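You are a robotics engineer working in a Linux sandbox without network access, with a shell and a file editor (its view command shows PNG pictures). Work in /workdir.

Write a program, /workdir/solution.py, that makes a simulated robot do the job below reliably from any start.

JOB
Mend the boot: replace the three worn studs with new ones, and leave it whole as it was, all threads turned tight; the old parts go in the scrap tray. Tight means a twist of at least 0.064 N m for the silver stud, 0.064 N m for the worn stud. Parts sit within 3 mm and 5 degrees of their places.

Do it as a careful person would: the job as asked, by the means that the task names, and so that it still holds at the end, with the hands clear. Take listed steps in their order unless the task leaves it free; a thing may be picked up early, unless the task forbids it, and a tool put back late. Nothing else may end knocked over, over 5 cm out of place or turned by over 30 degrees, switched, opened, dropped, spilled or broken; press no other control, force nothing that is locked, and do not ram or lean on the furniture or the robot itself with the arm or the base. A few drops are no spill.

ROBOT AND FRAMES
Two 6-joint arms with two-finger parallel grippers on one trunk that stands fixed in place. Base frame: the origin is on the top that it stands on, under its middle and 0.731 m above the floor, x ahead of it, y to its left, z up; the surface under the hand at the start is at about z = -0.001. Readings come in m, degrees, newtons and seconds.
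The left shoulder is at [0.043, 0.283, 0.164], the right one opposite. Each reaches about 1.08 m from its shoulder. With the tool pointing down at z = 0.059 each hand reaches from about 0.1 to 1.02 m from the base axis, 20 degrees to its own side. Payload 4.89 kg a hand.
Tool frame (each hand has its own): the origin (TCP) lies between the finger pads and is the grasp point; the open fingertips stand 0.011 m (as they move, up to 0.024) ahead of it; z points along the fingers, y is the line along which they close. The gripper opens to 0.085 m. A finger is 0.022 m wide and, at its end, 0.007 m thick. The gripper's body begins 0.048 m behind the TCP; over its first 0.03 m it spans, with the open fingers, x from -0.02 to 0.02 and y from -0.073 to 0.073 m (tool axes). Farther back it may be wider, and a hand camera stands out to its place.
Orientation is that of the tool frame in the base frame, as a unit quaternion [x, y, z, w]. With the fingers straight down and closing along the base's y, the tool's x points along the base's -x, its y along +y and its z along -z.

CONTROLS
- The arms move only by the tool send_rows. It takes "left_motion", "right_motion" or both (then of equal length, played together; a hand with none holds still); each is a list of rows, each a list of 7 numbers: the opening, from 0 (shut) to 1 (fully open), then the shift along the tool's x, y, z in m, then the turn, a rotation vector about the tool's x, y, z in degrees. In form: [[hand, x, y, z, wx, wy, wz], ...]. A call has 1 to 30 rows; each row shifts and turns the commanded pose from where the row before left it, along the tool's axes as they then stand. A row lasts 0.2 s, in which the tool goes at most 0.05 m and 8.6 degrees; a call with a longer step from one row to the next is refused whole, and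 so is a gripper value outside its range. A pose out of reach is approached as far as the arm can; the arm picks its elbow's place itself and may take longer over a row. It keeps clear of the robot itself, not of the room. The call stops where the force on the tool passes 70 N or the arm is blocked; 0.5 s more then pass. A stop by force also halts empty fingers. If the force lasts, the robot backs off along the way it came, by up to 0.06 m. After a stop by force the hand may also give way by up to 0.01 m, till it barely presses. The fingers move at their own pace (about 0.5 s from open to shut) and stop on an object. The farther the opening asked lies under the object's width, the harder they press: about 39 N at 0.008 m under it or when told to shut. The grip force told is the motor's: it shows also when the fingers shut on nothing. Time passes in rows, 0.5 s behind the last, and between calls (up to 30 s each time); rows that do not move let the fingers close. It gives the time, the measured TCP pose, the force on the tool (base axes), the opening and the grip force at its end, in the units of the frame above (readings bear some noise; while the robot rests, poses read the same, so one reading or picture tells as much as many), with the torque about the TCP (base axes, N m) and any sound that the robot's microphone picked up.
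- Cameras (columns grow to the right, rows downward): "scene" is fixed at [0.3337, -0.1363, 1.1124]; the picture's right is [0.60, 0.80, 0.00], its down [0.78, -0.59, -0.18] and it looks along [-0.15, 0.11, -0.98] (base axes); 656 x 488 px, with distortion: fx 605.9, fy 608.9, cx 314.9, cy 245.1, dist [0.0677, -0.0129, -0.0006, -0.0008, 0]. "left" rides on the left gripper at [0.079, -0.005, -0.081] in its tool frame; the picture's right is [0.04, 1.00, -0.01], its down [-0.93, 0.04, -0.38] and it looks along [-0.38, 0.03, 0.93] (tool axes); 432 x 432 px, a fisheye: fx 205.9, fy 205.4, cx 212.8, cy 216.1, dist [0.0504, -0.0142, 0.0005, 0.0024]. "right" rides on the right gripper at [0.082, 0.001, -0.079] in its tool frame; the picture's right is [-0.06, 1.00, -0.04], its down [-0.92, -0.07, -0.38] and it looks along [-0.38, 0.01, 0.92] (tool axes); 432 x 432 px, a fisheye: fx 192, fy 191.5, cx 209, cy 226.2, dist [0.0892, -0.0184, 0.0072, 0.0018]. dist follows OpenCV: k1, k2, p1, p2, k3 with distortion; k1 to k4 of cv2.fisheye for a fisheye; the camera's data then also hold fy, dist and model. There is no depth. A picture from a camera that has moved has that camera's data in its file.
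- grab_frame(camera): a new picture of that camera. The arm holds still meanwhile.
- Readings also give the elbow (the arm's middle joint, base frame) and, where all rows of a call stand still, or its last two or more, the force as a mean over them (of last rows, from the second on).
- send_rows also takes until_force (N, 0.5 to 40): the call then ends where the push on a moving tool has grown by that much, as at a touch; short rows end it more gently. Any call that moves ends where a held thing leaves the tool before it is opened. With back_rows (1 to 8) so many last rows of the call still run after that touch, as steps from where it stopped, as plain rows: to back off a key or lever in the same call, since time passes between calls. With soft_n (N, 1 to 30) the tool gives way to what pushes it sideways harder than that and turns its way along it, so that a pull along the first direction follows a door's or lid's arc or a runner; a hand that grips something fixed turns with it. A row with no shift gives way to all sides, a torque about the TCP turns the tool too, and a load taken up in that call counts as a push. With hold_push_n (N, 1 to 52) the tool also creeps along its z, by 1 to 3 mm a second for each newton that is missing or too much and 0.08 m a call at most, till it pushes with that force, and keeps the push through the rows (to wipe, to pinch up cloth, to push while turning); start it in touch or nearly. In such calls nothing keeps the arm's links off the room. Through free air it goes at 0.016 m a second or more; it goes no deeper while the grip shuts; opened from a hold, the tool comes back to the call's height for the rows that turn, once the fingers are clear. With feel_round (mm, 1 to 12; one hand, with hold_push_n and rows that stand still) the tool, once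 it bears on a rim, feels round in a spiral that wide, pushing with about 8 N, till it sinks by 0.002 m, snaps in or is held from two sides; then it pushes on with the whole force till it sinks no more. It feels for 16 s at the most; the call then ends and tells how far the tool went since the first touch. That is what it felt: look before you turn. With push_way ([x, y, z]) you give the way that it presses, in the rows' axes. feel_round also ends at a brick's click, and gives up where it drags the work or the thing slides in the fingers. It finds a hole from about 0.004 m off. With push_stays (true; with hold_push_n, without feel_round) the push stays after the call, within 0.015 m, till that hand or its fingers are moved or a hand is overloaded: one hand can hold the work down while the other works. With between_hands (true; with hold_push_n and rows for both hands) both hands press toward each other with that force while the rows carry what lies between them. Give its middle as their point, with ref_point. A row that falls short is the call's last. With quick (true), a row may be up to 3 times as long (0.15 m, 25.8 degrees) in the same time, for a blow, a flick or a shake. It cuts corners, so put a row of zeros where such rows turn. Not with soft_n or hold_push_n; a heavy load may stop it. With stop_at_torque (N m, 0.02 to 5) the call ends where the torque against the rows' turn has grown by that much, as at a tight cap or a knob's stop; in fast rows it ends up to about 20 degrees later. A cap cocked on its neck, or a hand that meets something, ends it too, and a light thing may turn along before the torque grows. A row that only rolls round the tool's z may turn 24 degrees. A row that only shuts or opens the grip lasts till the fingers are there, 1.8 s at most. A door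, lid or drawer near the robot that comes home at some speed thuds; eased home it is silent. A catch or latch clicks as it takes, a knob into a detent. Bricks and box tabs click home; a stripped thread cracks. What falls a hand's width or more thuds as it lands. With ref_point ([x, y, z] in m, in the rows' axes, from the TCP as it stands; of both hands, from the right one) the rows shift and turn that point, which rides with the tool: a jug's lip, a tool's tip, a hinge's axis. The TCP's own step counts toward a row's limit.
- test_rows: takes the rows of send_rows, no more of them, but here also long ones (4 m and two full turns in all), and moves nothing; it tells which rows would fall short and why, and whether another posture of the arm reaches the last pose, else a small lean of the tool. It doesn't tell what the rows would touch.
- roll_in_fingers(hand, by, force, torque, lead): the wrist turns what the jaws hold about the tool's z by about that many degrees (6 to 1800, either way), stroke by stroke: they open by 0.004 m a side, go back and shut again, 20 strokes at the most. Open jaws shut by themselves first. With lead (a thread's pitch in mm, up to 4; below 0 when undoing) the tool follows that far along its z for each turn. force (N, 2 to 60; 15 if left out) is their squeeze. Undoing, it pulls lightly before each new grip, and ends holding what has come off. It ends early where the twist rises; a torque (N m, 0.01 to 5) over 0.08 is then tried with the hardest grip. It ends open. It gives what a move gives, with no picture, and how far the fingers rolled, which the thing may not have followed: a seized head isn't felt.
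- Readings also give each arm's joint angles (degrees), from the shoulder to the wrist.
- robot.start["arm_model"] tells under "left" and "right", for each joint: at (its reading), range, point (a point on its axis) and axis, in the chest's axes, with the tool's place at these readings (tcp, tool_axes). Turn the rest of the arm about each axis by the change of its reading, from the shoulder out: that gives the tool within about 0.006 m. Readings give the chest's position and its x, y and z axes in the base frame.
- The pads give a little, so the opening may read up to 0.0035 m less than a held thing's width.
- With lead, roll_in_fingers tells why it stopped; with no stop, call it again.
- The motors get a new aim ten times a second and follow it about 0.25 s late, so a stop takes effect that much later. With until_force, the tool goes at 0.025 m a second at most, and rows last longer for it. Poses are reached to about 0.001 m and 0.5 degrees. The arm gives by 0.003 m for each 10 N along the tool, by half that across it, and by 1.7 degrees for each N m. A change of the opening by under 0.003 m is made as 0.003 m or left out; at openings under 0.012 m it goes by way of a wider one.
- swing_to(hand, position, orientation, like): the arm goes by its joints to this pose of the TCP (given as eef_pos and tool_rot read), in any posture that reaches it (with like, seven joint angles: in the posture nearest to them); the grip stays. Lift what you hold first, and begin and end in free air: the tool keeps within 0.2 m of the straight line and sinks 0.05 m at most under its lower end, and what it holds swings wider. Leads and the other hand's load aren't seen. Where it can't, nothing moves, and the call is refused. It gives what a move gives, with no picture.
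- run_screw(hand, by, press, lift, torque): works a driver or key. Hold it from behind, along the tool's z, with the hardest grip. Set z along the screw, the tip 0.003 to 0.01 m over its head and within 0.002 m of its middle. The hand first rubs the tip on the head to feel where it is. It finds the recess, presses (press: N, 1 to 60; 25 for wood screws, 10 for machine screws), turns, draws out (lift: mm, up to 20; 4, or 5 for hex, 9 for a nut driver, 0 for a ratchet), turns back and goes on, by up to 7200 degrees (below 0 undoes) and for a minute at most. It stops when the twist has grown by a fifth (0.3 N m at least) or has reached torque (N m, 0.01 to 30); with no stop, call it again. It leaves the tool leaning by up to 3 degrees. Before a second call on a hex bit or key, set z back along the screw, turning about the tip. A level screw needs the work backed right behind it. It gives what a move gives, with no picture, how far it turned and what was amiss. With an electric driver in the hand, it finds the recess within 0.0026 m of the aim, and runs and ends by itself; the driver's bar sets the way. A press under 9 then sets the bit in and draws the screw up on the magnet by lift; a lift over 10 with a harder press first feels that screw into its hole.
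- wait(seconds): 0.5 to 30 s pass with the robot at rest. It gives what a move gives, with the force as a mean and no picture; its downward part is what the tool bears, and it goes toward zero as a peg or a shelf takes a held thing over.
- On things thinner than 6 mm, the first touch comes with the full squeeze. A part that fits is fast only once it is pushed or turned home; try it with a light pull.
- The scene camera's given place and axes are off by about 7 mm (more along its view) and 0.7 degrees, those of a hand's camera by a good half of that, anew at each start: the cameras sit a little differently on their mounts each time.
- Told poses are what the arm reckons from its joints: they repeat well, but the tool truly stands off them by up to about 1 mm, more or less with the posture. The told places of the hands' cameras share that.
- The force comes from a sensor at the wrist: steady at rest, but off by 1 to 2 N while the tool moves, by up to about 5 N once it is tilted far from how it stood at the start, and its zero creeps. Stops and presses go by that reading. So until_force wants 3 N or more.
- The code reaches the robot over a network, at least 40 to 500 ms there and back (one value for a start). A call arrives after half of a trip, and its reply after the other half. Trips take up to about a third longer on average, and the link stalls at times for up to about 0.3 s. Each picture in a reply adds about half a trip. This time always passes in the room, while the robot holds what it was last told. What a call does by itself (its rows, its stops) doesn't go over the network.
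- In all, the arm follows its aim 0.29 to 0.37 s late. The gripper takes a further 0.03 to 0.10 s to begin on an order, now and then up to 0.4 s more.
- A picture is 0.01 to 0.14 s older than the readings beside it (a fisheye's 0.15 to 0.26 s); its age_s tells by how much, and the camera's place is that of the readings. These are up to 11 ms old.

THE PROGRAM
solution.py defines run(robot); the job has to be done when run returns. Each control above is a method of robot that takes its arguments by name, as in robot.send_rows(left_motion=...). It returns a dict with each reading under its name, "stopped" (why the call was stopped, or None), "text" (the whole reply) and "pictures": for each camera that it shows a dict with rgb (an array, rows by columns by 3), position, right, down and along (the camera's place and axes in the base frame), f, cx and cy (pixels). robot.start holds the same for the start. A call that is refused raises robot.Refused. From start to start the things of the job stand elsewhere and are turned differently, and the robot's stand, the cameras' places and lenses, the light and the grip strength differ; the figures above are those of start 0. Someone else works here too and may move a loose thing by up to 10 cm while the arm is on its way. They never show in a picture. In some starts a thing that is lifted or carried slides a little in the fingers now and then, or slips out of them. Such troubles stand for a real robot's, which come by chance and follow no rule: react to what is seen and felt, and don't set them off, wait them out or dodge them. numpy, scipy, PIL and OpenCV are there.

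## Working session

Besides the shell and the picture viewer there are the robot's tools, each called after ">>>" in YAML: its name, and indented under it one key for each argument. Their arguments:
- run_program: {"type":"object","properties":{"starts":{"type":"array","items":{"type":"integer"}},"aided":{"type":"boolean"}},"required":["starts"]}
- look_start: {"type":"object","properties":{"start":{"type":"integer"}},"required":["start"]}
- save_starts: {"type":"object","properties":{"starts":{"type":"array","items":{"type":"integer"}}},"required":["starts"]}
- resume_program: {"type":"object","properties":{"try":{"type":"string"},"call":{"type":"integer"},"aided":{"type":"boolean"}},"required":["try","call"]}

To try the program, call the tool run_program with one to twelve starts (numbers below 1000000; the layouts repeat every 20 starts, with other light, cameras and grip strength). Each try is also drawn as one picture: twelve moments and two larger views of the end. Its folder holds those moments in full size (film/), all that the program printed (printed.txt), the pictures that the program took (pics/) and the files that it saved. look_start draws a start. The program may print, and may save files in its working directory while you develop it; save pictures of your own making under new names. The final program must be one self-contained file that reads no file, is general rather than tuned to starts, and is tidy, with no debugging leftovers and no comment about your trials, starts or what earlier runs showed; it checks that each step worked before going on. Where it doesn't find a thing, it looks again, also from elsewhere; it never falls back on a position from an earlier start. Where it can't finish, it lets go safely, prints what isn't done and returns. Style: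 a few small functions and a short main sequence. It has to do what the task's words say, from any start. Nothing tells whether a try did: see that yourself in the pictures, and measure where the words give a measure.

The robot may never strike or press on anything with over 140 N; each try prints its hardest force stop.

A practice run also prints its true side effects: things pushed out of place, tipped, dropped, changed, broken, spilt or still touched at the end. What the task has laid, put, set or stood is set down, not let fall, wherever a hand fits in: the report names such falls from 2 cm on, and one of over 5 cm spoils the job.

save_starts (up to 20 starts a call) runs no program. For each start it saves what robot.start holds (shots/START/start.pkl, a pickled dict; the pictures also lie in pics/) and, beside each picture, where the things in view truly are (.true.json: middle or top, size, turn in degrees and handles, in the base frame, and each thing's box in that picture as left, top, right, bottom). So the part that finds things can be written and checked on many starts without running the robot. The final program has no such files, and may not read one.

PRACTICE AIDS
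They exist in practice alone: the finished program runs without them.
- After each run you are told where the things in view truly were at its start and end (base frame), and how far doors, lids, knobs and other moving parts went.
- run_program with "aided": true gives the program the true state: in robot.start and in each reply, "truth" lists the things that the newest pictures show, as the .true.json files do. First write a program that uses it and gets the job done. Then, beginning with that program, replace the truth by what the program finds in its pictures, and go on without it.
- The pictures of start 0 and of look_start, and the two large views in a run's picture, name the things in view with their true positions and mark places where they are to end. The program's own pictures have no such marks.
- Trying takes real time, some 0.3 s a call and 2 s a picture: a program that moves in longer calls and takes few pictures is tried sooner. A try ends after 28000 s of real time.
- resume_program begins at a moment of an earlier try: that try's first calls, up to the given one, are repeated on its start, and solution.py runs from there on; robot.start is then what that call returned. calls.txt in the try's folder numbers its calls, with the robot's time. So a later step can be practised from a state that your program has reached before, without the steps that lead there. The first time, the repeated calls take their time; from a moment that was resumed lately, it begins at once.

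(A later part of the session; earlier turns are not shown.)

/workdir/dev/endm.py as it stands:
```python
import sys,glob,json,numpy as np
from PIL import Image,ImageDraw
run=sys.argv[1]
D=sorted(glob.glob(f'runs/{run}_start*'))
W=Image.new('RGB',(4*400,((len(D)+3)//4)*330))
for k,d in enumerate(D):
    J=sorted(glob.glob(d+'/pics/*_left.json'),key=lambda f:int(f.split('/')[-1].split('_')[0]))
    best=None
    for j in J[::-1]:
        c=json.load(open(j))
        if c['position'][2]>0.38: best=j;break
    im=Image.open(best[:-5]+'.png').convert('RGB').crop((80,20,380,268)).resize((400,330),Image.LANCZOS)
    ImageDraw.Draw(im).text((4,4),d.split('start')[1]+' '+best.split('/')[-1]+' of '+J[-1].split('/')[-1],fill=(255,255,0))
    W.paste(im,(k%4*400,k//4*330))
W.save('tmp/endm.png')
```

>>> run_program:
  starts: [500,501,502,503,504,505,506,507,508,509,510,511]

```text
start 500: the program ran to its end; ended at 1171 s after 601 calls; force stops 0; side effects: none; picture: runs/053_start500/film.png
truly, at the start (base frame, m): silver stud middle [0.16, -0.243, 0.006], turned -74.0 degrees; silver stud middle [0.302, 0.173, 0.152], turned -87.0 degrees; silver stud middle [0.258, 0.045, 0.152], turned -87.0 degrees; silver stud middle [0.248, -0.186, 0.023], turned -38.0 degrees; silver stud middle [0.154, -0.125, 0.006], turned -16.0 degrees; silver stud middle [0.31, -0.013, 0.152], turned -87.0 degrees; worn stud middle [0.261, 0.171, 0.152], turned -87.0 degrees; worn stud middle [0.316, 0.047, 0.152], turned -87.0 degrees; worn stud middle [0.264, -0.015, 0.152], turned -87.0 degrees; scrap tray top [0.386, -0.136, 0.003], turned -119.0 degrees; rugby boot middle [0.286, 0.074, 0.072], turned -87.0 degrees; scrap tray middle [0.386, -0.136, 0.01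], turned -119.0 degrees
truly, at the end (base frame, m): silver stud middle [0.316, 0.047, 0.152], turned 40.0 degrees; silver stud middle [0.258, 0.044, 0.152], turned -87.0 degrees; silver stud middle [0.264, -0.016, 0.152], turned 30.0 degrees; silver stud middle [0.31, -0.014, 0.152], turned -87.0 degrees; worn stud middle [0.396, -0.119, 0.015], turned 90.0 degrees; worn stud middle [0.377, -0.155, 0.015], turned 90.0 degrees; worn stud middle [0.386, -0.136, 0.015], turned 90.0 degrees; scrap tray top [0.386, -0.136, 0.003], turned -119.0 degrees; rugby boot middle [0.286, 0.073, 0.072], turned -87.0 degrees; scrap tray middle [0.386, -0.136, 0.01], turned -119.0 degrees; stud block middle [0.248, -0.185, 0.008], turned -102.0 degrees
The boot is mended: all six studs are tight and the worn ones are in the tray.

start 501: the program ran to its end; ended at 1100 s after 581 calls; force stops 0; side effects: none; picture: runs/053_start501/film.png
truly, at the start (base frame, m): silver stud middle [0.133, -0.222, -0.001], turned 175.0 degrees; silver stud middle [0.284, 0.101, 0.145], turned -91.0 degrees; silver stud middle [0.232, -0.024, 0.145], turned -91.0 degrees; silver stud middle [0.213, -0.246, 0.016], turned 114.0 degrees; silver stud middle [0.176, -0.339, -0.001], turned -174.0 degrees; silver stud middle [0.279, -0.085, 0.145], turned -91.0 degrees; worn stud middle [0.243, 0.102, 0.145], turned -91.0 degrees; worn stud middle [0.29, -0.025, 0.145], turned -91.0 degrees; worn stud middle [0.234, -0.084, 0.145], turned -91.0 degrees; scrap tray top [0.321, -0.255, -0.004], turned -88.0 degrees; scrap tray middle [0.321, -0.255, 0.003], turned -88.0 degrees; rugby boot middle [0.261, 0.003, 0.065], turned -91.0 degrees
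truly, at the end (base frame, m): silver stud middle [0.233, -0.084, 0.145], turned 19.0 degrees; silver stud middle [0.284, 0.101, 0.145], turned -91.0 degrees; silver stud middle [0.232, -0.024, 0.145], turned -91.0 degrees; silver stud middle [0.243, 0.101, 0.145], turned 159.0 degrees; silver stud middle [0.29, -0.026, 0.145], turned 30.0 degrees; silver stud middle [0.279, -0.085, 0.145], turned -91.0 degrees; worn stud middle [0.319, -0.235, 0.008], turned 90.0 degrees; worn stud middle [0.321, -0.275, 0.008], turned 120.0 degrees; worn stud middle [0.321, -0.256, 0.008], turned 120.0 degrees; scrap tray top [0.321, -0.255, -0.004], turned -88.0 degrees; rugby boot middle [0.261, 0.003, 0.065], turned -91.0 degrees; scrap tray middle [0.321, -0.255, 0.003], turned -88.0 degrees; stud block middle [0.213, -0.246, 0.001], turned -103.0 degrees
The boot is mended: all six studs are tight and the worn ones are in the tray.

start 502: the program ran to its end; ended at 991 s after 551 calls; force stops 0; side effects: none; picture: runs/053_start502/film.png
truly, at the start (base frame, m): silver stud middle [0.137, -0.179, 0.006], turned 25.0 degrees; silver stud middle [0.272, 0.164, 0.152], turned -91.0 degrees; silver stud middle [0.221, 0.038, 0.152], turned -91.0 degrees; silver stud middle [0.196, -0.208, 0.023], turned -155.0 degrees; silver stud middle [0.257, -0.276, 0.006], turned 9.0 degrees; silver stud middle [0.27, -0.022, 0.152], turned -91.0 degrees; worn stud middle [0.231, 0.164, 0.152], turned -91.0 degrees; worn stud middle [0.279, 0.037, 0.152], turned -91.0 degrees; worn stud middle [0.224, -0.022, 0.152], turned -91.0 degrees; scrap tray top [0.302, -0.155, 0.003], turned -85.0 degrees; rugby boot middle [0.251, 0.066, 0.072], turned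 -91.0 degrees
truly, at the end (base frame, m): silver stud middle [0.277, 0.037, 0.152], turned 30.0 degrees; silver stud middle [0.269, 0.163, 0.152], turned -90.0 degrees; silver stud middle [0.219, 0.037, 0.152], turned -90.0 degrees; silver stud middle [0.228, 0.163, 0.152], turned -80.0 degrees; silver stud middle [0.221, -0.023, 0.152], turned -40.0 degrees; silver stud middle [0.267, -0.023, 0.152], turned -91.0 degrees; worn stud middle [0.303, -0.175, 0.015], turned 60.0 degrees; worn stud middle [0.298, -0.135, 0.015], turned 89.0 degrees; worn stud middle [0.318, -0.133, 0.015], turned 30.0 degrees; scrap tray top [0.302, -0.155, 0.003], turned -85.0 degrees; rugby boot middle [0.248, 0.065, 0.072], turned -90.0 degrees; scrap tray middle [0.302, -0.155, 0.01], turned -85.0 degrees; stud block middle [0.195, -0.208, 0.008], turned -89.0 degrees
The boot is mended: all six studs are tight and the worn ones are in the tray.

start 503: the program ran to its end; ended at 1101 s after 578 calls; force stops 0; side effects: none; picture: runs/053_start503/film.png
truly, at the start (base frame, m): silver stud middle [0.095, -0.067, 0.004], turned 41.0 degrees; silver stud middle [0.272, 0.125, 0.149], turned -97.0 degrees; silver stud middle [0.208, 0.006, 0.149], turned -97.0 degrees; silver stud middle [0.186, -0.256, 0.02], turned 23.0 degrees; silver stud middle [0.139, -0.206, 0.004], turned -168.0 degrees; silver stud middle [0.249, -0.059, 0.149], turned -97.0 degrees; worn stud middle [0.231, 0.13, 0.149], turned -97.0 degrees; worn stud middle [0.265, -0.001, 0.149], turned -97.0 degrees; worn stud middle [0.204, -0.054, 0.149], turned -97.0 degrees; scrap tray top [0.345, -0.199, 0.0], turned -91.0 degrees; rugby boot middle [0.24, 0.031, 0.07],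 turned -97.0 degrees
truly, at the end (base frame, m): silver stud middle [0.264, 0.0, 0.149], turned 29.0 degrees; silver stud middle [0.207, 0.007, 0.149], turned -97.0 degrees; silver stud middle [0.203, -0.053, 0.149], turned 20.0 degrees; silver stud middle [0.248, -0.059, 0.149], turned -97.0 degrees; worn stud middle [0.343, -0.179, 0.012], turned 120.0 degrees; worn stud middle [0.343, -0.22, 0.012], turned 120.0 degrees; worn stud middle [0.362, -0.179, 0.012], turned 30.0 degrees; scrap tray top [0.345, -0.199, 0.0], turned -91.0 degrees; rugby boot middle [0.239, 0.031, 0.07], turned -97.0 degrees; scrap tray middle [0.345, -0.199, 0.007], turned -91.0 degrees
The boot is mended: all six studs are tight and the worn ones are in the tray.

start 504: the program ran to its end; ended at 1079 s after 595 calls; force stops 0; side effects: none; picture: runs/053_start504/film.png
truly, at the start (base frame, m): silver stud middle [0.165, -0.347, 0.002], turned -100.0 degrees; silver stud middle [0.312, 0.076, 0.147], turned -94.0 degrees; silver stud middle [0.254, -0.047, 0.147], turned -94.0 degrees; silver stud middle [0.271, -0.275, 0.018], turned -6.0 degrees; silver stud middle [0.192, -0.195, 0.002], turned 56.0 degrees; silver stud middle [0.299, -0.11, 0.147], turned -94.0 degrees; worn stud middle [0.271, 0.079, 0.147], turned -94.0 degrees; worn stud middle [0.312, -0.05, 0.147], turned -94.0 degrees; worn stud middle [0.253, -0.107, 0.147], turned -94.0 degrees; scrap tray top [0.398, -0.283, -0.002], turned -93.0 degrees; rugby boot middle [0.285, -0.02, 0.067], turned -94.0 degrees; scrap tray middle [0.398, -0.283, 0.005], turned -93.0 degrees
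truly, at the end (base frame, m): silver stud middle [0.312, -0.051, 0.147], turned 30.0 degrees; silver stud middle [0.312, 0.076, 0.147], turned -94.0 degrees; silver stud middle [0.254, -0.047, 0.147], turned -94.0 degrees; silver stud middle [0.271, 0.078, 0.147], turned 40.0 degrees; silver stud middle [0.253, -0.107, 0.147], turned 20.0 degrees; silver stud middle [0.299, -0.11, 0.147], turned -94.0 degrees; worn stud middle [0.401, -0.263, 0.01], turned 120.0 degrees; worn stud middle [0.396, -0.304, 0.01], turned 120.0 degrees; worn stud middle [0.4, -0.244, 0.01], turned 119.0 degrees; scrap tray top [0.398, -0.283, -0.002], turned -93.0 degrees; rugby boot middle [0.285, -0.021, 0.067], turned -94.0 degrees; stud block middle [0.27, -0.275, 0.003], turned -75.0 degrees; scrap tray middle [0.398, -0.283, 0.005], turned -93.0 degrees
The boot is mended: all six studs are tight and the worn ones are in the tray.

start 505: the program ran to its end; ended at 1184 s after 630 calls; force stops 0; side effects: none; picture: runs/053_start505/film.png
truly, at the start (base frame, m): silver stud middle [0.18, -0.328, 0.002], turned -105.0 degrees; silver stud middle [0.297, 0.167, 0.148], turned -95.0 degrees; silver stud middle [0.237, 0.046, 0.148], turned -95.0 degrees; silver stud middle [0.222, -0.176, 0.018], turned 60.0 degrees; silver stud middle [0.164, -0.291, 0.002], turned -49.0 degrees; silver stud middle [0.281, -0.018, 0.148], turned -95.0 degrees; worn stud middle [0.257, 0.171, 0.148], turned -95.0 degrees; worn stud middle [0.295, 0.041, 0.148], turned -95.0 degrees; worn stud middle [0.235, -0.014, 0.148], turned -95.0 degrees; scrap tray top [0.34, -0.178, -0.002], turned -89.0 degrees; rugby boot middle [0.269, 0.071, 0.068], turned -95.0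 degrees
truly, at the end (base frame, m): silver stud middle [0.235, -0.014, 0.148], turned 20.0 degrees; silver stud middle [0.298, 0.167, 0.148], turned -95.0 degrees; silver stud middle [0.237, 0.046, 0.148], turned -95.0 degrees; silver stud middle [0.257, 0.171, 0.148], turned 94.0 degrees; silver stud middle [0.295, 0.041, 0.148], turned 29.0 degrees; silver stud middle [0.281, -0.018, 0.148], turned -95.0 degrees; worn stud middle [0.34, -0.198, 0.01], turned 120.0 degrees; worn stud middle [0.341, -0.157, 0.01], turned 120.0 degrees; worn stud middle [0.34, -0.218, 0.01], turned 120.0 degrees; scrap tray top [0.34, -0.178, -0.002], turned -89.0 degrees; rugby boot middle [0.269, 0.072, 0.068], turned -95.0 degrees; scrap tray middle [0.34, -0.178, 0.005], turned -89.0 degrees; stud block middle [0.222, -0.177, 0.003], turned -98.0 degrees
Setback: the stud was missed
The boot is mended: all six studs are tight and the worn ones are in the tray.

start 506: the program ran to its end; ended at 1199 s after 597 calls; force stops 0; side effects: none; picture: runs/053_start506/film.png
truly, at the start (base frame, m): silver stud middle [0.119, -0.007, 0.006], turned -16.0 degrees; silver stud middle [0.283, 0.17, 0.151], turned -95.0 degrees; silver stud middle [0.224, 0.049, 0.151], turned -95.0 degrees; silver stud middle [0.187, -0.181, 0.022], turned -10.0 degrees; silver stud middle [0.123, -0.243, 0.006], turned 151.0 degrees; silver stud middle [0.268, -0.015, 0.151], turned -95.0 degrees; worn stud middle [0.243, 0.174, 0.151], turned -95.0 degrees; worn stud middle [0.282, 0.044, 0.151], turned -95.0 degrees; worn stud middle [0.222, -0.011, 0.151], turned -95.0 degrees; scrap tray top [0.314, -0.206, 0.002], turned -84.0 degrees; scrap tray middle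 [0.314, -0.206, 0.009], turned -84.0 degrees; rugby boot middle [0.255, 0.074, 0.072], turned -95.0 degrees
truly, at the end (base frame, m): silver stud middle [0.284, 0.17, 0.151], turned -95.0 degrees; silver stud middle [0.224, 0.048, 0.151], turned -95.0 degrees; silver stud middle [0.243, 0.173, 0.151], turned 48.0 degrees; silver stud middle [0.222, -0.012, 0.151], turned -100.0 degrees; silver stud middle [0.268, -0.015, 0.151], turned -95.0 degrees; worn stud middle [0.31, -0.187, 0.014], turned 120.0 degrees; worn stud middle [0.314, -0.227, 0.014], turned 60.0 degrees; worn stud middle [0.309, -0.167, 0.014], turned 120.0 degrees; scrap tray top [0.314, -0.206, 0.002], turned -84.0 degrees; rugby boot middle [0.256, 0.074, 0.072], turned -95.0 degrees; scrap tray middle [0.314, -0.206, 0.009], turned -84.0 degrees; stud block middle [0.187, -0.181, 0.007], turned -106.0 degrees
The boot is mended: all six studs are tight and the worn ones are in the tray.

start 507: the program ran to its end; ended at 1216 s after 644 calls; force stops 0; side effects: none; picture: runs/053_start507/film.png
truly, at the start (base frame, m): silver stud middle [0.157, 0.053, 0.0], turned -57.0 degrees; silver stud middle [0.29, 0.188, 0.146], turned -91.0 degrees; silver stud middle [0.237, 0.064, 0.146], turned -91.0 degrees; silver stud middle [0.229, -0.172, 0.017], turned -28.0 degrees; silver stud middle [0.154, -0.283, 0.0], turned -160.0 degrees; silver stud middle [0.285, 0.003, 0.146], turned -91.0 degrees; worn stud middle [0.249, 0.189, 0.146], turned -91.0 degrees; worn stud middle [0.295, 0.062, 0.146], turned -91.0 degrees; worn stud middle [0.239, 0.004, 0.146], turned -91.0 degrees; scrap tray top [0.354, -0.152, -0.003], turned -69.0 degrees; scrap tray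 middle [0.354, -0.152, 0.004], turned -69.0 degrees
truly, at the end (base frame, m): silver stud middle [0.239, 0.003, 0.146], turned 30.0 degrees; silver stud middle [0.237, 0.063, 0.146], turned -91.0 degrees; silver stud middle [0.249, 0.189, 0.146], turned 50.0 degrees; silver stud middle [0.295, 0.062, 0.146], turned 99.0 degrees; silver stud middle [0.285, 0.002, 0.146], turned -91.0 degrees; worn stud middle [0.347, -0.134, 0.009], turned 150.0 degrees; worn stud middle [0.361, -0.172, 0.009], turned 150.0 degrees; worn stud middle [0.34, -0.114, 0.009], turned 150.0 degrees; scrap tray top [0.354, -0.152, -0.003], turned -69.0 degrees; rugby boot middle [0.267, 0.091, 0.066], turned -91.0 degrees; scrap tray middle [0.354, -0.152, 0.004], turned -69.0 degrees; stud block middle [0.229, -0.172, 0.002], turned -77.0 degrees
Setback: the stud was missed
The boot is mended: all six studs are tight and the worn ones are in the tray.

start 508: the program ran to its end; ended at 1126 s after 578 calls; force stops 0; side effects: none; picture: runs/053_start508/film.png
truly, at the start (base frame, m): silver stud middle [0.127, -0.061, 0.005], turned 106.0 degrees; silver stud middle [0.257, 0.145, 0.151], turned -88.0 degrees; silver stud middle [0.211, 0.017, 0.151], turned -88.0 degrees; silver stud middle [0.202, -0.2, 0.022], turned -109.0 degrees; silver stud middle [0.184, -0.296, 0.005], turned 34.0 degrees; silver stud middle [0.262, -0.041, 0.151], turned -88.0 degrees; worn stud middle [0.216, 0.144, 0.151], turned -88.0 degrees; worn stud middle [0.269, 0.019, 0.151], turned -88.0 degrees; worn stud middle [0.216, -0.043, 0.151], turned -88.0 degrees; scrap tray top [0.313, -0.222, 0.002], turned -83.0 degrees; rugby boot middle [0.239, 0.046,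 0.071], turned -88.0 degrees; scrap tray middle [0.313, -0.222, 0.009], turned -83.0 degrees
truly, at the end (base frame, m): worn stud middle [0.309, -0.205, 0.014], turned 120.0 degrees; worn stud middle [0.314, -0.243, 0.014], turned 120.0 degrees; worn stud middle [0.308, -0.183, 0.014], turned 120.0 degrees; scrap tray top [0.313, -0.223, 0.002], turned -83.0 degrees; rugby boot middle [0.24, 0.046, 0.071], turned -88.0 degrees; scrap tray middle [0.313, -0.223, 0.009], turned -83.0 degrees; stud block middle [0.201, -0.2, 0.007], turned -94.0 degrees
The boot is mended: all six studs are tight and the worn ones are in the tray.

start 509: the program ran to its end; ended at 1123 s after 586 calls; force stops 0; side effects: none; picture: runs/053_start509/film.png
truly, at the start (base frame, m): silver stud middle [0.229, -0.339, 0.007], turned 83.0 degrees; silver stud middle [0.35, 0.138, 0.153], turned -93.0 degrees; silver stud middle [0.293, 0.015, 0.153], turned -93.0 degrees; silver stud middle [0.261, -0.217, 0.023], turned -85.0 degrees; silver stud middle [0.183, -0.177, 0.007], turned -147.0 degrees; silver stud middle [0.339, -0.048, 0.153], turned -93.0 degrees; worn stud middle [0.309, 0.141, 0.153], turned -93.0 degrees; worn stud middle [0.351, 0.012, 0.153], turned -93.0 degrees; worn stud middle [0.293, -0.045, 0.153], turned -93.0 degrees; scrap tray top [0.364, -0.271, 0.003], turned -98.0 degrees; rugby boot middle [0.324, 0.042, 0.073], turned -93.0 degrees; scrap tray middle [0.364, -0.271, 0.01], turned -98.0 degrees
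truly, at the end (base frame, m): silver stud middle [0.293, -0.044, 0.153], turned -149.0 degrees; silver stud middle [0.35, 0.139, 0.153], turned -93.0 degrees; silver stud middle [0.293, 0.016, 0.153], turned -93.0 degrees; silver stud middle [0.309, 0.141, 0.153], turned -9.0 degrees; silver stud middle [0.351, 0.012, 0.153], turned 40.0 degrees; silver stud middle [0.339, -0.047, 0.153], turned -93.0 degrees; worn stud middle [0.369, -0.252, 0.015], turned 120.0 degrees; worn stud middle [0.361, -0.291, 0.015], turned 120.0 degrees; worn stud middle [0.37, -0.232, 0.015], turned 120.0 degrees; scrap tray top [0.365, -0.271, 0.003], turned -98.0 degrees; rugby boot middle [0.324, 0.042, 0.073], turned -93.0 degrees; stud block middle [0.261, -0.218, 0.008], turned -101.0 degrees; scrap tray middle [0.365, -0.271, 0.01], turned -98.0 degrees
The boot is mended: all six studs are tight and the worn ones are in the tray.

start 510: the program ran to its end; ended at 1765 s after 803 calls; force stops 0; side effects: none; picture: runs/053_start510/film.png
truly, at the start (base frame, m): silver stud middle [0.085, -0.153, 0.005], turned -149.0 degrees; silver stud middle [0.203, 0.116, 0.151], turned -86.0 degrees; silver stud middle [0.163, -0.013, 0.151], turned -86.0 degrees; silver stud middle [0.141, -0.26, 0.021], turned 48.0 degrees; silver stud middle [0.084, -0.113, 0.005], turned 71.0 degrees; silver stud middle [0.216, -0.069, 0.151], turned -86.0 degrees; worn stud middle [0.162, 0.113, 0.151], turned -86.0 degrees; worn stud middle [0.221, -0.009, 0.151], turned -86.0 degrees; worn stud middle [0.17, -0.073, 0.151], turned -86.0 degrees; scrap tray top [0.272, -0.252, 0.001], turned -85.0 degrees; rugby boot middle [0.19, 0.017, 0.071], turned -86.0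 degrees
truly, at the end (base frame, m): silver stud middle [0.171, -0.073, 0.151], turned -171.0 degrees; silver stud middle [0.204, 0.116, 0.151], turned -86.0 degrees; silver stud middle [0.163, -0.013, 0.151], turned -86.0 degrees; silver stud middle [0.163, 0.113, 0.151], turned -90.0 degrees; silver stud middle [0.221, -0.009, 0.151], turned 20.0 degrees; silver stud middle [0.217, -0.07, 0.151], turned -86.0 degrees; worn stud middle [0.27, -0.231, 0.013], turned 120.0 degrees; worn stud middle [0.272, -0.272, 0.013], turned 120.0 degrees; worn stud middle [0.27, -0.253, 0.013], turned 120.0 degrees; scrap tray top [0.272, -0.252, 0.001], turned -85.0 degrees; rugby boot middle [0.19, 0.017, 0.071], turned -86.0 degrees; scrap tray middle [0.272, -0.252, 0.008], turned -85.0 degrees
Setback: the thread did not take
Setback: the stud was missed
The boot is mended: all six studs are tight and the worn ones are in the tray.

start 511: the program ran to its end; ended at 1223 s after 630 calls; force stops 0; side effects: none; picture: runs/053_start511/film.png
truly, at the start (base frame, m): silver stud middle [0.181, -0.111, 0.001], turned 33.0 degrees; silver stud middle [0.299, 0.175, 0.147], turned -99.0 degrees; silver stud middle [0.23, 0.059, 0.147], turned -99.0 degrees; silver stud middle [0.217, -0.151, 0.017], turned -38.0 degrees; silver stud middle [0.136, -0.231, 0.001], turned -40.0 degrees; silver stud middle [0.269, -0.008, 0.147], turned -99.0 degrees; worn stud middle [0.259, 0.182, 0.147], turned -99.0 degrees; worn stud middle [0.287, 0.05, 0.147], turned -99.0 degrees; worn stud middle [0.223, -0.001, 0.147], turned -99.0 degrees; scrap tray top [0.312, -0.221, -0.003], turned -94.0 degrees; rugby boot middle [0.263, 0.082, 0.067],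 turned -99.0 degrees; scrap tray middle [0.312, -0.221, 0.004], turned -94.0 degrees
truly, at the end (base frame, m): silver stud middle [0.223, 0.0, 0.147], turned -100.0 degrees; silver stud middle [0.299, 0.176, 0.147], turned -99.0 degrees; silver stud middle [0.23, 0.06, 0.147], turned -99.0 degrees; silver stud middle [0.258, 0.183, 0.147], turned 50.0 degrees; silver stud middle [0.268, -0.008, 0.147], turned -99.0 degrees; worn stud middle [0.312, -0.203, 0.009], turned 120.0 degrees; worn stud middle [0.309, -0.243, 0.009], turned 120.0 degrees; worn stud middle [0.31, -0.222, 0.009], turned 120.0 degrees; scrap tray top [0.312, -0.222, -0.003], turned -94.0 degrees; rugby boot middle [0.263, 0.083, 0.067], turned -99.0 degrees; stud block middle [0.218, -0.153, 0.002], turned -99.0 degrees; scrap tray middle [0.312, -0.222, 0.004], turned -94.0 degrees
Setback: the stud was missed
The boot is mended: all six studs are tight and the worn ones are in the tray.
```

```bash
cd /workdir && python3 dev/endm.py 053
```

```text
(no output)
```

View /workdir/tmp/endm.png

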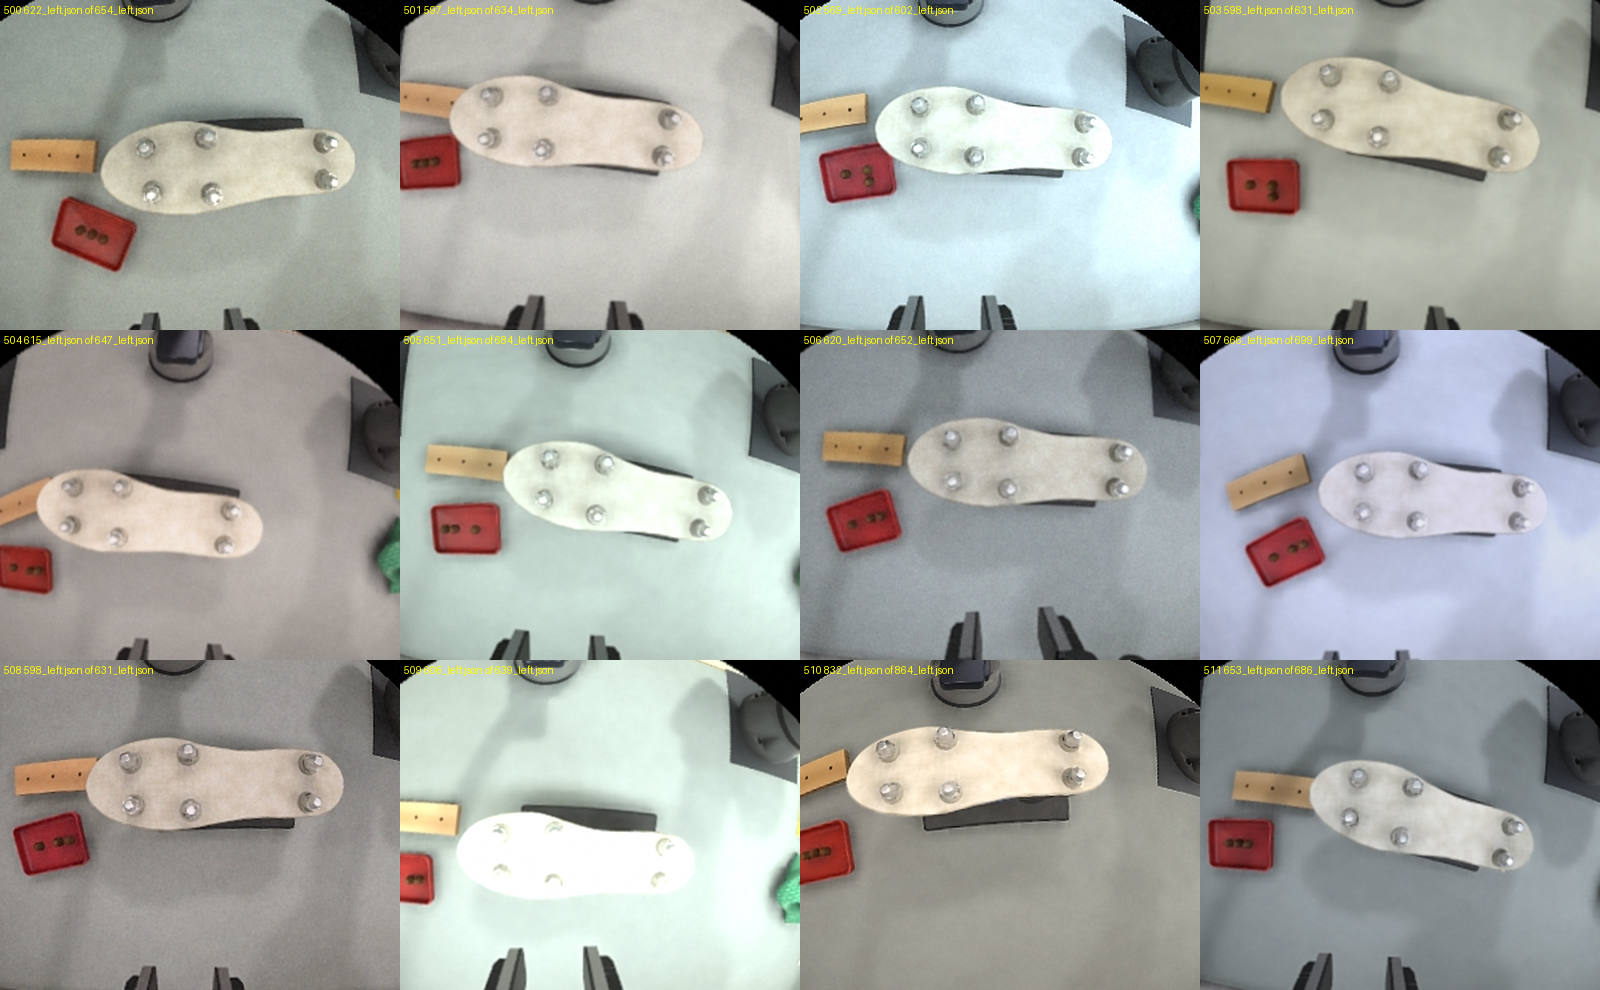

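>>> run_program:
  starts: [512,513,514,515,516,517,518,519,520,521,522,523]

```text
start 512: the program ran to its end; ended at 1299 s after 582 calls; force stops 0; side effects: none; picture: runs/054_start512/film.png
truly, at the start (base frame, m): silver stud middle [0.141, -0.17, 0.002], turned 123.0 degrees; silver stud middle [0.288, 0.176, 0.148], turned -93.0 degrees; silver stud middle [0.232, 0.053, 0.148], turned -93.0 degrees; silver stud middle [0.19, -0.178, 0.018], turned 87.0 degrees; silver stud middle [0.225, -0.193, 0.002], turned -109.0 degrees; silver stud middle [0.278, -0.01, 0.148], turned -93.0 degrees; worn stud middle [0.247, 0.178, 0.148], turned -93.0 degrees; worn stud middle [0.29, 0.05, 0.148], turned -93.0 degrees; worn stud middle [0.232, -0.007, 0.148], turned -93.0 degrees; scrap tray top [0.331, -0.2, -0.002], turned -105.0 degrees; rugby boot middle [0.262, 0.079, 0.068], turned -93.0 degrees; scrap tray middle [0.331, -0.2, 0.005], turned -105.0 degrees
truly, at the end (base frame, m): silver stud middle [0.289, 0.05, 0.148], turned 29.0 degrees; silver stud middle [0.287, 0.176, 0.148], turned -93.0 degrees; silver stud middle [0.231, 0.053, 0.148], turned -93.0 degrees; silver stud middle [0.246, 0.178, 0.148], turned 170.0 degrees; silver stud middle [0.23, -0.007, 0.148], turned -41.0 degrees; silver stud middle [0.276, -0.01, 0.148], turned -93.0 degrees; worn stud middle [0.334, -0.183, 0.01], turned 119.0 degrees; worn stud middle [0.333, -0.211, 0.007], turned -143.0 degrees; worn stud middle [0.344, -0.225, 0.01], turned 29.0 degrees; scrap tray top [0.329, -0.202, -0.002], turned -106.0 degrees; rugby boot middle [0.261, 0.079, 0.068], turned -93.0 degrees; scrap tray middle [0.329, -0.202, 0.005], turned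 -106.0 degrees; stud block middle [0.19, -0.178, 0.003], turned -94.0 degrees
The boot is mended: all six studs are tight and the worn ones are in the tray.

start 513: the program ran to its end; ended at 1221 s after 587 calls; force stops 0; side effects: none; picture: runs/054_start513/film.png
truly, at the start (base frame, m): silver stud middle [0.157, 0.048, 0.002], turned -126.0 degrees; silver stud middle [0.33, 0.146, 0.147], turned -96.0 degrees; silver stud middle [0.268, 0.025, 0.147], turned -96.0 degrees; silver stud middle [0.207, -0.185, 0.018], turned -161.0 degrees; silver stud middle [0.123, -0.226, 0.002], turned 65.0 degrees; silver stud middle [0.311, -0.039, 0.147], turned -96.0 degrees; worn stud middle [0.289, 0.15, 0.147], turned -96.0 degrees; worn stud middle [0.326, 0.019, 0.147], turned -96.0 degrees; worn stud middle [0.265, -0.035, 0.147], turned -96.0 degrees; scrap tray top [0.314, -0.206, -0.002], turned -109.0 degrees; rugby boot middle [0.3, 0.05, 0.068], turned -96.0 degrees; scrap tray middle [0.314, -0.206, 0.005], turned -109.0 degrees
truly, at the end (base frame, m): silver stud middle [0.327, 0.018, 0.147], turned 28.0 degrees; silver stud middle [0.27, 0.023, 0.147], turned -95.0 degrees; silver stud middle [0.267, -0.037, 0.147], turned -159.0 degrees; silver stud middle [0.313, -0.041, 0.147], turned -95.0 degrees; worn stud middle [0.319, -0.189, 0.01], turned 120.0 degrees; worn stud middle [0.306, -0.226, 0.01], turned 90.0 degrees; worn stud middle [0.325, -0.17, 0.01], turned 90.0 degrees; scrap tray top [0.314, -0.206, -0.002], turned -109.0 degrees; rugby boot middle [0.301, 0.049, 0.068], turned -95.0 degrees; scrap tray middle [0.314, -0.206, 0.005], turned -109.0 degrees; stud block middle [0.206, -0.185, 0.003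], turned -98.0 degrees
The boot is mended: all six studs are tight and the worn ones are in the tray.

start 514: the program ran to its end; ended at 1188 s after 621 calls; force stops 0; side effects: none; picture: runs/054_start514/film.png
truly, at the start (base frame, m): silver stud middle [0.38, 0.001, -0.002], turned -61.0 degrees; silver stud middle [0.269, 0.229, 0.143], turned -81.0 degrees; silver stud middle [0.24, 0.096, 0.143], turned -81.0 degrees; silver stud middle [0.218, -0.186, 0.014], turned 173.0 degrees; silver stud middle [0.132, 0.046, -0.002], turned 42.0 degrees; silver stud middle [0.297, 0.045, 0.143], turned -81.0 degrees; worn stud middle [0.229, 0.222, 0.143], turned -81.0 degrees; worn stud middle [0.297, 0.105, 0.143], turned -81.0 degrees; worn stud middle [0.252, 0.038, 0.143], turned -81.0 degrees; scrap tray top [0.341, -0.16, -0.006], turned -116.0 degrees
truly, at the end (base frame, m): worn stud middle [0.333, -0.177, 0.006], turned 90.0 degrees; worn stud middle [0.321, -0.196, 0.006], turned 89.0 degrees; scrap tray top [0.341, -0.16, -0.006], turned -116.0 degrees; rugby boot middle [0.265, 0.128, 0.064], turned -81.0 degrees; scrap tray middle [0.341, -0.16, 0.001], turned -116.0 degrees; stud block middle [0.218, -0.186, -0.001], turned -78.0 degrees
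The boot is mended: all six studs are tight and the worn ones are in the tray.

start 515: the program ran to its end; ended at 1276 s after 647 calls; force stops 0; side effects: none; picture: runs/054_start515/film.png
truly, at the start (base frame, m): silver stud middle [0.043, -0.253, 0.007], turned 82.0 degrees; silver stud middle [0.255, 0.166, 0.152], turned -101.0 degrees; silver stud middle [0.184, 0.051, 0.152], turned -101.0 degrees; silver stud middle [0.164, -0.194, 0.023], turned -166.0 degrees; silver stud middle [0.088, -0.238, 0.007], turned -145.0 degrees; silver stud middle [0.221, -0.017, 0.152], turned -101.0 degrees; worn stud middle [0.215, 0.174, 0.152], turned -101.0 degrees; worn stud middle [0.241, 0.041, 0.152], turned -101.0 degrees; worn stud middle [0.176, -0.008, 0.152], turned -101.0 degrees; scrap tray top [0.296, -0.199, 0.003], turned -90.0 degrees; rugby boot middle [0.217, 0.074, 0.073], turned -101.0 degrees
truly, at the end (base frame, m): silver stud middle [0.176, -0.009, 0.152], turned 19.0 degrees; silver stud middle [0.184, 0.051, 0.152], turned -100.0 degrees; silver stud middle [0.215, 0.173, 0.152], turned -80.0 degrees; silver stud middle [0.241, 0.04, 0.152], turned 30.0 degrees; silver stud middle [0.221, -0.017, 0.152], turned -100.0 degrees; worn stud middle [0.296, -0.179, 0.015], turned 120.0 degrees; worn stud middle [0.296, -0.22, 0.015], turned 120.0 degrees; worn stud middle [0.296, -0.201, 0.015], turned 120.0 degrees; scrap tray top [0.296, -0.2, 0.003], turned -90.0 degrees; rugby boot middle [0.217, 0.073, 0.073], turned -100.0 degrees; scrap tray middle [0.296, -0.2, 0.01], turned -90.0 degrees; stud block middle [0.164, -0.194, 0.008], turned -107.0 degrees
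Setback: the fingers did not come down beside the stud
The boot is mended: all six studs are tight and the worn ones are in the tray.

start 516: the program ran to its end; ended at 1336 s after 748 calls; force stops 0; side effects: none; picture: runs/054_start516/film.png
truly, at the start (base frame, m): silver stud middle [0.401, -0.128, 0.004], turned -113.0 degrees; silver stud middle [0.321, 0.016, 0.15], turned -94.0 degrees; silver stud middle [0.263, -0.106, 0.15], turned -94.0 degrees; silver stud middle [0.252, -0.354, 0.021], turned 27.0 degrees; silver stud middle [0.174, -0.117, 0.004], turned 180.0 degrees; silver stud middle [0.308, -0.169, 0.15], turned -94.0 degrees; worn stud middle [0.28, 0.019, 0.15], turned -94.0 degrees; worn stud middle [0.321, -0.11, 0.15], turned -94.0 degrees; worn stud middle [0.262, -0.166, 0.15], turned -94.0 degrees; scrap tray top [0.386, -0.299, 0.001], turned -97.0 degrees; rugby boot middle [0.294, -0.08, 0.07], turned -94.0 degrees
truly, at the end (base frame, m): silver stud middle [0.322, -0.11, 0.15], turned 80.0 degrees; silver stud middle [0.322, 0.016, 0.15], turned -94.0 degrees; silver stud middle [0.264, -0.106, 0.15], turned -94.0 degrees; silver stud middle [0.282, 0.019, 0.15], turned 38.0 degrees; silver stud middle [0.263, -0.166, 0.15], turned -175.0 degrees; silver stud middle [0.309, -0.169, 0.15], turned -94.0 degrees; worn stud middle [0.388, -0.281, 0.013], turned 90.0 degrees; worn stud middle [0.382, -0.319, 0.013], turned 119.0 degrees; worn stud middle [0.382, -0.339, 0.013], turned 120.0 degrees; scrap tray top [0.386, -0.299, 0.001], turned -97.0 degrees; rugby boot middle [0.295, -0.08, 0.07], turned -94.0 degrees
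Setback: the stud was missed
Setback: stopped in row 17 (left hand): the held thing left the tool; the commanded pose is now the measured one
The boot is mended: all six studs are tight and the worn ones are in the tray.

start 517: the program ran to its end; ended at 1122 s after 585 calls; force stops 0; side effects: none; picture: runs/054_start517/film.png
truly, at the start (base frame, m): silver stud middle [0.184, -0.322, 0.002], turned 47.0 degrees; silver stud middle [0.345, 0.078, 0.148], turned -98.0 degrees; silver stud middle [0.279, -0.04, 0.148], turned -98.0 degrees; silver stud middle [0.271, -0.273, 0.019], turned -134.0 degrees; silver stud middle [0.183, -0.091, 0.002], turned -121.0 degrees; silver stud middle [0.32, -0.106, 0.148], turned -98.0 degrees; worn stud middle [0.305, 0.084, 0.148], turned -98.0 degrees; worn stud middle [0.337, -0.048, 0.148], turned -98.0 degrees; worn stud middle [0.274, -0.1, 0.148], turned -98.0 degrees; scrap tray top [0.374, -0.291, -0.001], turned -71.0 degrees; rugby boot middle [0.312, -0.016, 0.068], turned -98.0 degrees
truly, at the end (base frame, m): silver stud middle [0.276, -0.101, 0.148], turned 21.0 degrees; silver stud middle [0.346, 0.077, 0.148], turned -97.0 degrees; silver stud middle [0.281, -0.041, 0.148], turned -97.0 degrees; silver stud middle [0.306, 0.083, 0.148], turned -78.0 degrees; silver stud middle [0.339, -0.049, 0.148], turned 90.0 degrees; silver stud middle [0.322, -0.107, 0.148], turned -97.0 degrees; worn stud middle [0.368, -0.272, 0.011], turned 120.0 degrees; worn stud middle [0.381, -0.31, 0.011], turned 120.0 degrees; worn stud middle [0.364, -0.316, 0.011], turned 60.0 degrees; scrap tray top [0.374, -0.291, -0.001], turned -71.0 degrees; rugby boot middle [0.313, -0.017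, 0.068], turned -97.0 degrees; stud block middle [0.272, -0.273, 0.004], turned -80.0 degrees
The boot is mended: all six studs are tight and the worn ones are in the tray.

start 518: the program ran to its end; ended at 1151 s after 572 calls; force stops 0; side effects: none; picture: runs/054_start518/film.png
truly, at the start (base frame, m): silver stud middle [0.204, -0.312, 0.0], turned 155.0 degrees; silver stud middle [0.308, 0.192, 0.145], turned -98.0 degrees; silver stud middle [0.241, 0.074, 0.145], turned -98.0 degrees; silver stud middle [0.186, -0.158, 0.016], turned -171.0 degrees; silver stud middle [0.133, 0.029, 0.0], turned 178.0 degrees; silver stud middle [0.281, 0.008, 0.145], turned -98.0 degrees; worn stud middle [0.268, 0.198, 0.145], turned -98.0 degrees; worn stud middle [0.299, 0.066, 0.145], turned -98.0 degrees; worn stud middle [0.236, 0.014, 0.145], turned -98.0 degrees; scrap tray top [0.326, -0.139, -0.004], turned -103.0 degrees; scrap tray middle [0.326, -0.139, 0.003], turned -103.0 degrees; rugby boot middle [0.274, 0.098, 0.066], turned -98.0 degrees
truly, at the end (base frame, m): silver stud middle [0.235, 0.013, 0.145], turned -152.0 degrees; silver stud middle [0.307, 0.191, 0.145], turned -98.0 degrees; silver stud middle [0.24, 0.073, 0.145], turned -98.0 degrees; silver stud middle [0.267, 0.197, 0.145], turned -129.0 degrees; silver stud middle [0.28, 0.007, 0.145], turned -98.0 degrees; worn stud middle [0.332, -0.118, 0.008], turned 90.0 degrees; worn stud middle [0.322, -0.158, 0.008], turned 90.0 degrees; worn stud middle [0.313, -0.116, 0.008], turned 30.0 degrees; scrap tray top [0.327, -0.139, -0.004], turned -103.0 degrees; rugby boot middle [0.273, 0.097, 0.066], turned -98.0 degrees; scrap tray middle [0.327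, -0.139, 0.003], turned -103.0 degrees; stud block middle [0.186, -0.158, 0.001], turned -61.0 degrees
The boot is mended: all six studs are tight and the worn ones are in the tray.

start 519: the program ran to its end; ended at 1089 s after 632 calls; force stops 0; side effects: none; picture: runs/054_start519/film.png
truly, at the start (base frame, m): silver stud middle [0.247, -0.3, 0.004], turned -16.0 degrees; silver stud middle [0.291, 0.173, 0.149], turned -87.0 degrees; silver stud middle [0.248, 0.044, 0.149], turned -87.0 degrees; silver stud middle [0.268, -0.191, 0.02], turned -34.0 degrees; silver stud middle [0.144, -0.201, 0.004], turned 144.0 degrees; silver stud middle [0.301, -0.013, 0.149], turned -87.0 degrees; worn stud middle [0.25, 0.17, 0.149], turned -87.0 degrees; worn stud middle [0.306, 0.047, 0.149], turned -87.0 degrees; worn stud middle [0.255, -0.016, 0.149], turned -87.0 degrees; scrap tray top [0.369, -0.156, 0.0], turned -64.0 degrees; rugby boot middle [0.276, 0.074, 0.07], turned -87.0 degrees
truly, at the end (base frame, m): silver stud middle [0.306, 0.047, 0.149], turned 39.0 degrees; silver stud middle [0.29, 0.173, 0.149], turned -87.0 degrees; silver stud middle [0.248, 0.044, 0.149], turned -87.0 degrees; silver stud middle [0.249, 0.17, 0.149], turned 52.0 degrees; silver stud middle [0.255, -0.016, 0.149], turned 30.0 degrees; silver stud middle [0.3, -0.013, 0.149], turned -87.0 degrees; worn stud middle [0.361, -0.139, 0.012], turned 150.0 degrees; worn stud middle [0.378, -0.175, 0.012], turned 150.0 degrees; worn stud middle [0.35, -0.121, 0.012], turned 150.0 degrees; scrap tray top [0.369, -0.156, 0.0], turned -64.0 degrees; rugby boot middle [0.275, 0.074, 0.07], turned -87.0 degrees; scrap tray middle [0.369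, -0.156, 0.007], turned -64.0 degrees; stud block middle [0.268, -0.192, 0.005], turned -76.0 degrees
The boot is mended: all six studs are tight and the worn ones are in the tray.

start 520: the program ran to its end; ended at 1149 s after 561 calls; force stops 0; side effects: none; picture: runs/054_start520/film.png
truly, at the start (base frame, m): silver stud middle [0.16, -0.243, 0.006], turned -74.0 degrees; silver stud middle [0.302, 0.173, 0.152], turned -87.0 degrees; silver stud middle [0.258, 0.045, 0.152], turned -87.0 degrees; silver stud middle [0.248, -0.186, 0.023], turned -38.0 degrees; silver stud middle [0.154, -0.125, 0.006], turned -16.0 degrees; silver stud middle [0.31, -0.013, 0.152], turned -87.0 degrees; worn stud middle [0.261, 0.171, 0.152], turned -87.0 degrees; worn stud middle [0.316, 0.047, 0.152], turned -87.0 degrees; worn stud middle [0.264, -0.015, 0.152], turned -87.0 degrees; scrap tray top [0.386, -0.136, 0.003], turned -119.0 degrees; rugby boot middle [0.286, 0.074, 0.072], turned -87.0 degrees; scrap tray middle [0.386, -0.136, 0.01], turned -119.0 degrees
truly, at the end (base frame, m): silver stud middle [0.315, 0.047, 0.152], turned 40.0 degrees; silver stud middle [0.301, 0.172, 0.152], turned -87.0 degrees; silver stud middle [0.257, 0.044, 0.152], turned -87.0 degrees; silver stud middle [0.26, 0.171, 0.152], turned 52.0 degrees; silver stud middle [0.263, -0.016, 0.152], turned 30.0 degrees; silver stud middle [0.309, -0.014, 0.152], turned -87.0 degrees; worn stud middle [0.396, -0.119, 0.015], turned 89.0 degrees; worn stud middle [0.376, -0.154, 0.015], turned 89.0 degrees; worn stud middle [0.386, -0.138, 0.015], turned 89.0 degrees; scrap tray top [0.386, -0.137, 0.003], turned -119.0 degrees; rugby boot middle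 [0.285, 0.074, 0.072], turned -87.0 degrees; scrap tray middle [0.386, -0.137, 0.01], turned -119.0 degrees; stud block middle [0.248, -0.185, 0.008], turned -102.0 degrees
The boot is mended: all six studs are tight and the worn ones are in the tray.

start 521: the program ran to its end; ended at 1228 s after 647 calls; force stops 0; side effects: none; picture: runs/054_start521/film.png
truly, at the start (base frame, m): silver stud middle [0.133, -0.222, -0.001], turned 175.0 degrees; silver stud middle [0.284, 0.101, 0.145], turned -91.0 degrees; silver stud middle [0.232, -0.024, 0.145], turned -91.0 degrees; silver stud middle [0.213, -0.246, 0.016], turned 114.0 degrees; silver stud middle [0.176, -0.339, -0.001], turned -174.0 degrees; silver stud middle [0.28, -0.085, 0.145], turned -91.0 degrees; worn stud middle [0.243, 0.102, 0.145], turned -91.0 degrees; worn stud middle [0.29, -0.025, 0.145], turned -91.0 degrees; worn stud middle [0.234, -0.084, 0.145], turned -91.0 degrees; scrap tray top [0.321, -0.255, -0.004], turned -88.0 degrees; rugby boot middle [0.261, 0.003, 0.065], turned -91.0 degrees; scrap tray middle [0.321, -0.255, 0.003], turned -88.0 degrees
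truly, at the end (base frame, m): silver stud middle [0.233, -0.085, 0.145], turned 19.0 degrees; silver stud middle [0.231, -0.025, 0.145], turned -91.0 degrees; silver stud middle [0.243, 0.101, 0.145], turned 161.0 degrees; silver stud middle [0.289, -0.026, 0.145], turned 30.0 degrees; silver stud middle [0.279, -0.086, 0.145], turned -91.0 degrees; worn stud middle [0.321, -0.235, 0.008], turned 90.0 degrees; worn stud middle [0.322, -0.275, 0.008], turned 120.0 degrees; worn stud middle [0.323, -0.296, 0.008], turned 120.0 degrees; scrap tray top [0.321, -0.255, -0.004], turned -88.0 degrees; rugby boot middle [0.261, 0.003, 0.065], turned -91.0 degrees; scrap tray middle [0.321, -0.255, 0.003], turned -88.0 degrees; stud block middle [0.213, -0.247, 0.001], turned -103.0 degrees
The boot is mended: all six studs are tight and the worn ones are in the tray.

start 522: the program ran to its end; ended at 1099 s after 600 calls; force stops 0; side effects: none; picture: runs/054_start522/film.png
truly, at the start (base frame, m): silver stud middle [0.137, -0.179, 0.006], turned 25.0 degrees; silver stud middle [0.272, 0.163, 0.152], turned -91.0 degrees; silver stud middle [0.221, 0.038, 0.152], turned -91.0 degrees; silver stud middle [0.196, -0.208, 0.023], turned -155.0 degrees; silver stud middle [0.257, -0.276, 0.006], turned 9.0 degrees; silver stud middle [0.27, -0.023, 0.152], turned -91.0 degrees; worn stud middle [0.231, 0.164, 0.152], turned -91.0 degrees; worn stud middle [0.279, 0.037, 0.152], turned -91.0 degrees; worn stud middle [0.224, -0.022, 0.152], turned -91.0 degrees; scrap tray top [0.302, -0.155, 0.003], turned -85.0 degrees; rugby boot middle [0.251, 0.066, 0.072], turned -91.0 degrees
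truly, at the end (base frame, m): silver stud middle [0.221, 0.037, 0.152], turned -91.0 degrees; silver stud middle [0.224, -0.023, 0.152], turned -40.0 degrees; silver stud middle [0.27, -0.023, 0.152], turned -91.0 degrees; worn stud middle [0.301, -0.156, 0.015], turned 90.0 degrees; worn stud middle [0.306, -0.195, 0.015], turned 120.0 degrees; worn stud middle [0.299, -0.136, 0.015], turned 119.0 degrees; scrap tray top [0.302, -0.155, 0.003], turned -85.0 degrees; rugby boot middle [0.25, 0.065, 0.072], turned -91.0 degrees; scrap tray middle [0.302, -0.155, 0.01], turned -85.0 degrees; stud block middle [0.196, -0.208, 0.008], turned -90.0 degrees
The boot is mended: all six studs are tight and the worn ones are in the tray.

start 523: the program ran to its end; ended at 1334 s after 700 calls; force stops 0; side effects: none; picture: runs/054_start523/film.png
truly, at the start (base frame, m): silver stud middle [0.095, -0.067, 0.004], turned 41.0 degrees; silver stud middle [0.272, 0.125, 0.149], turned -97.0 degrees; silver stud middle [0.208, 0.006, 0.149], turned -97.0 degrees; silver stud middle [0.186, -0.256, 0.02], turned 23.0 degrees; silver stud middle [0.139, -0.206, 0.004], turned -168.0 degrees; silver stud middle [0.249, -0.059, 0.149], turned -97.0 degrees; worn stud middle [0.231, 0.13, 0.149], turned -97.0 degrees; worn stud middle [0.265, -0.001, 0.149], turned -97.0 degrees; worn stud middle [0.204, -0.054, 0.149], turned -97.0 degrees; scrap tray top [0.345, -0.199, 0.0], turned -91.0 degrees; rugby boot middle [0.24, 0.031, 0.07], turned -97.0 degrees
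truly, at the end (base frame, m): silver stud middle [0.263, -0.002, 0.149], turned 31.0 degrees; silver stud middle [0.206, 0.006, 0.149], turned -97.0 degrees; silver stud middle [0.23, 0.129, 0.149], turned 99.0 degrees; silver stud middle [0.201, -0.054, 0.149], turned 20.0 degrees; silver stud middle [0.247, -0.06, 0.149], turned -97.0 degrees; worn stud middle [0.343, -0.18, 0.012], turned 120.0 degrees; worn stud middle [0.344, -0.22, 0.012], turned 120.0 degrees; worn stud middle [0.343, -0.16, 0.012], turned 119.0 degrees; scrap tray top [0.345, -0.199, 0.0], turned -91.0 degrees; rugby boot middle [0.238, 0.03, 0.07], turned -97.0 degrees; scrap tray middle [0.345, -0.199, 0.007], turned -91.0 degrees
Setback: a stud is no longer where it lay
The boot is mended: all six studs are tight and the worn ones are in the tray.
```

```bash
cd /workdir && sed -i 's/crop((80,20,380,268))/crop((50,20,380,292))/' dev/endm.py && python3 dev/endm.py 054 && ls runs/054_start512 && head -20 runs/054_start512/calls.txt && cmp solution.py tmp/final_v3.py
```

```text
calls.txt
film
film.png
pics
printed.txt
solution.py
1 1.6 s send_rows
2 3.3 s send_rows
3 5.4 s send_rows
4 9.0 s send_rows
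5 11.2 s send_rows
6 13.7 s send_rows
7 14.3 s test_rows
8 16.9 s send_rows
9 18.4 s wait
10 18.9 s grab_frame
11 20.4 s test_rows
12 25.0 s send_rows
13 26.5 s wait
14 26.9 s grab_frame
15 28.0 s test_rows
16 31.2 s send_rows
17 32.6 s wait
18 33.1 s grab_frame
19 34.5 s test_rows
20 40.6 s send_rows
```

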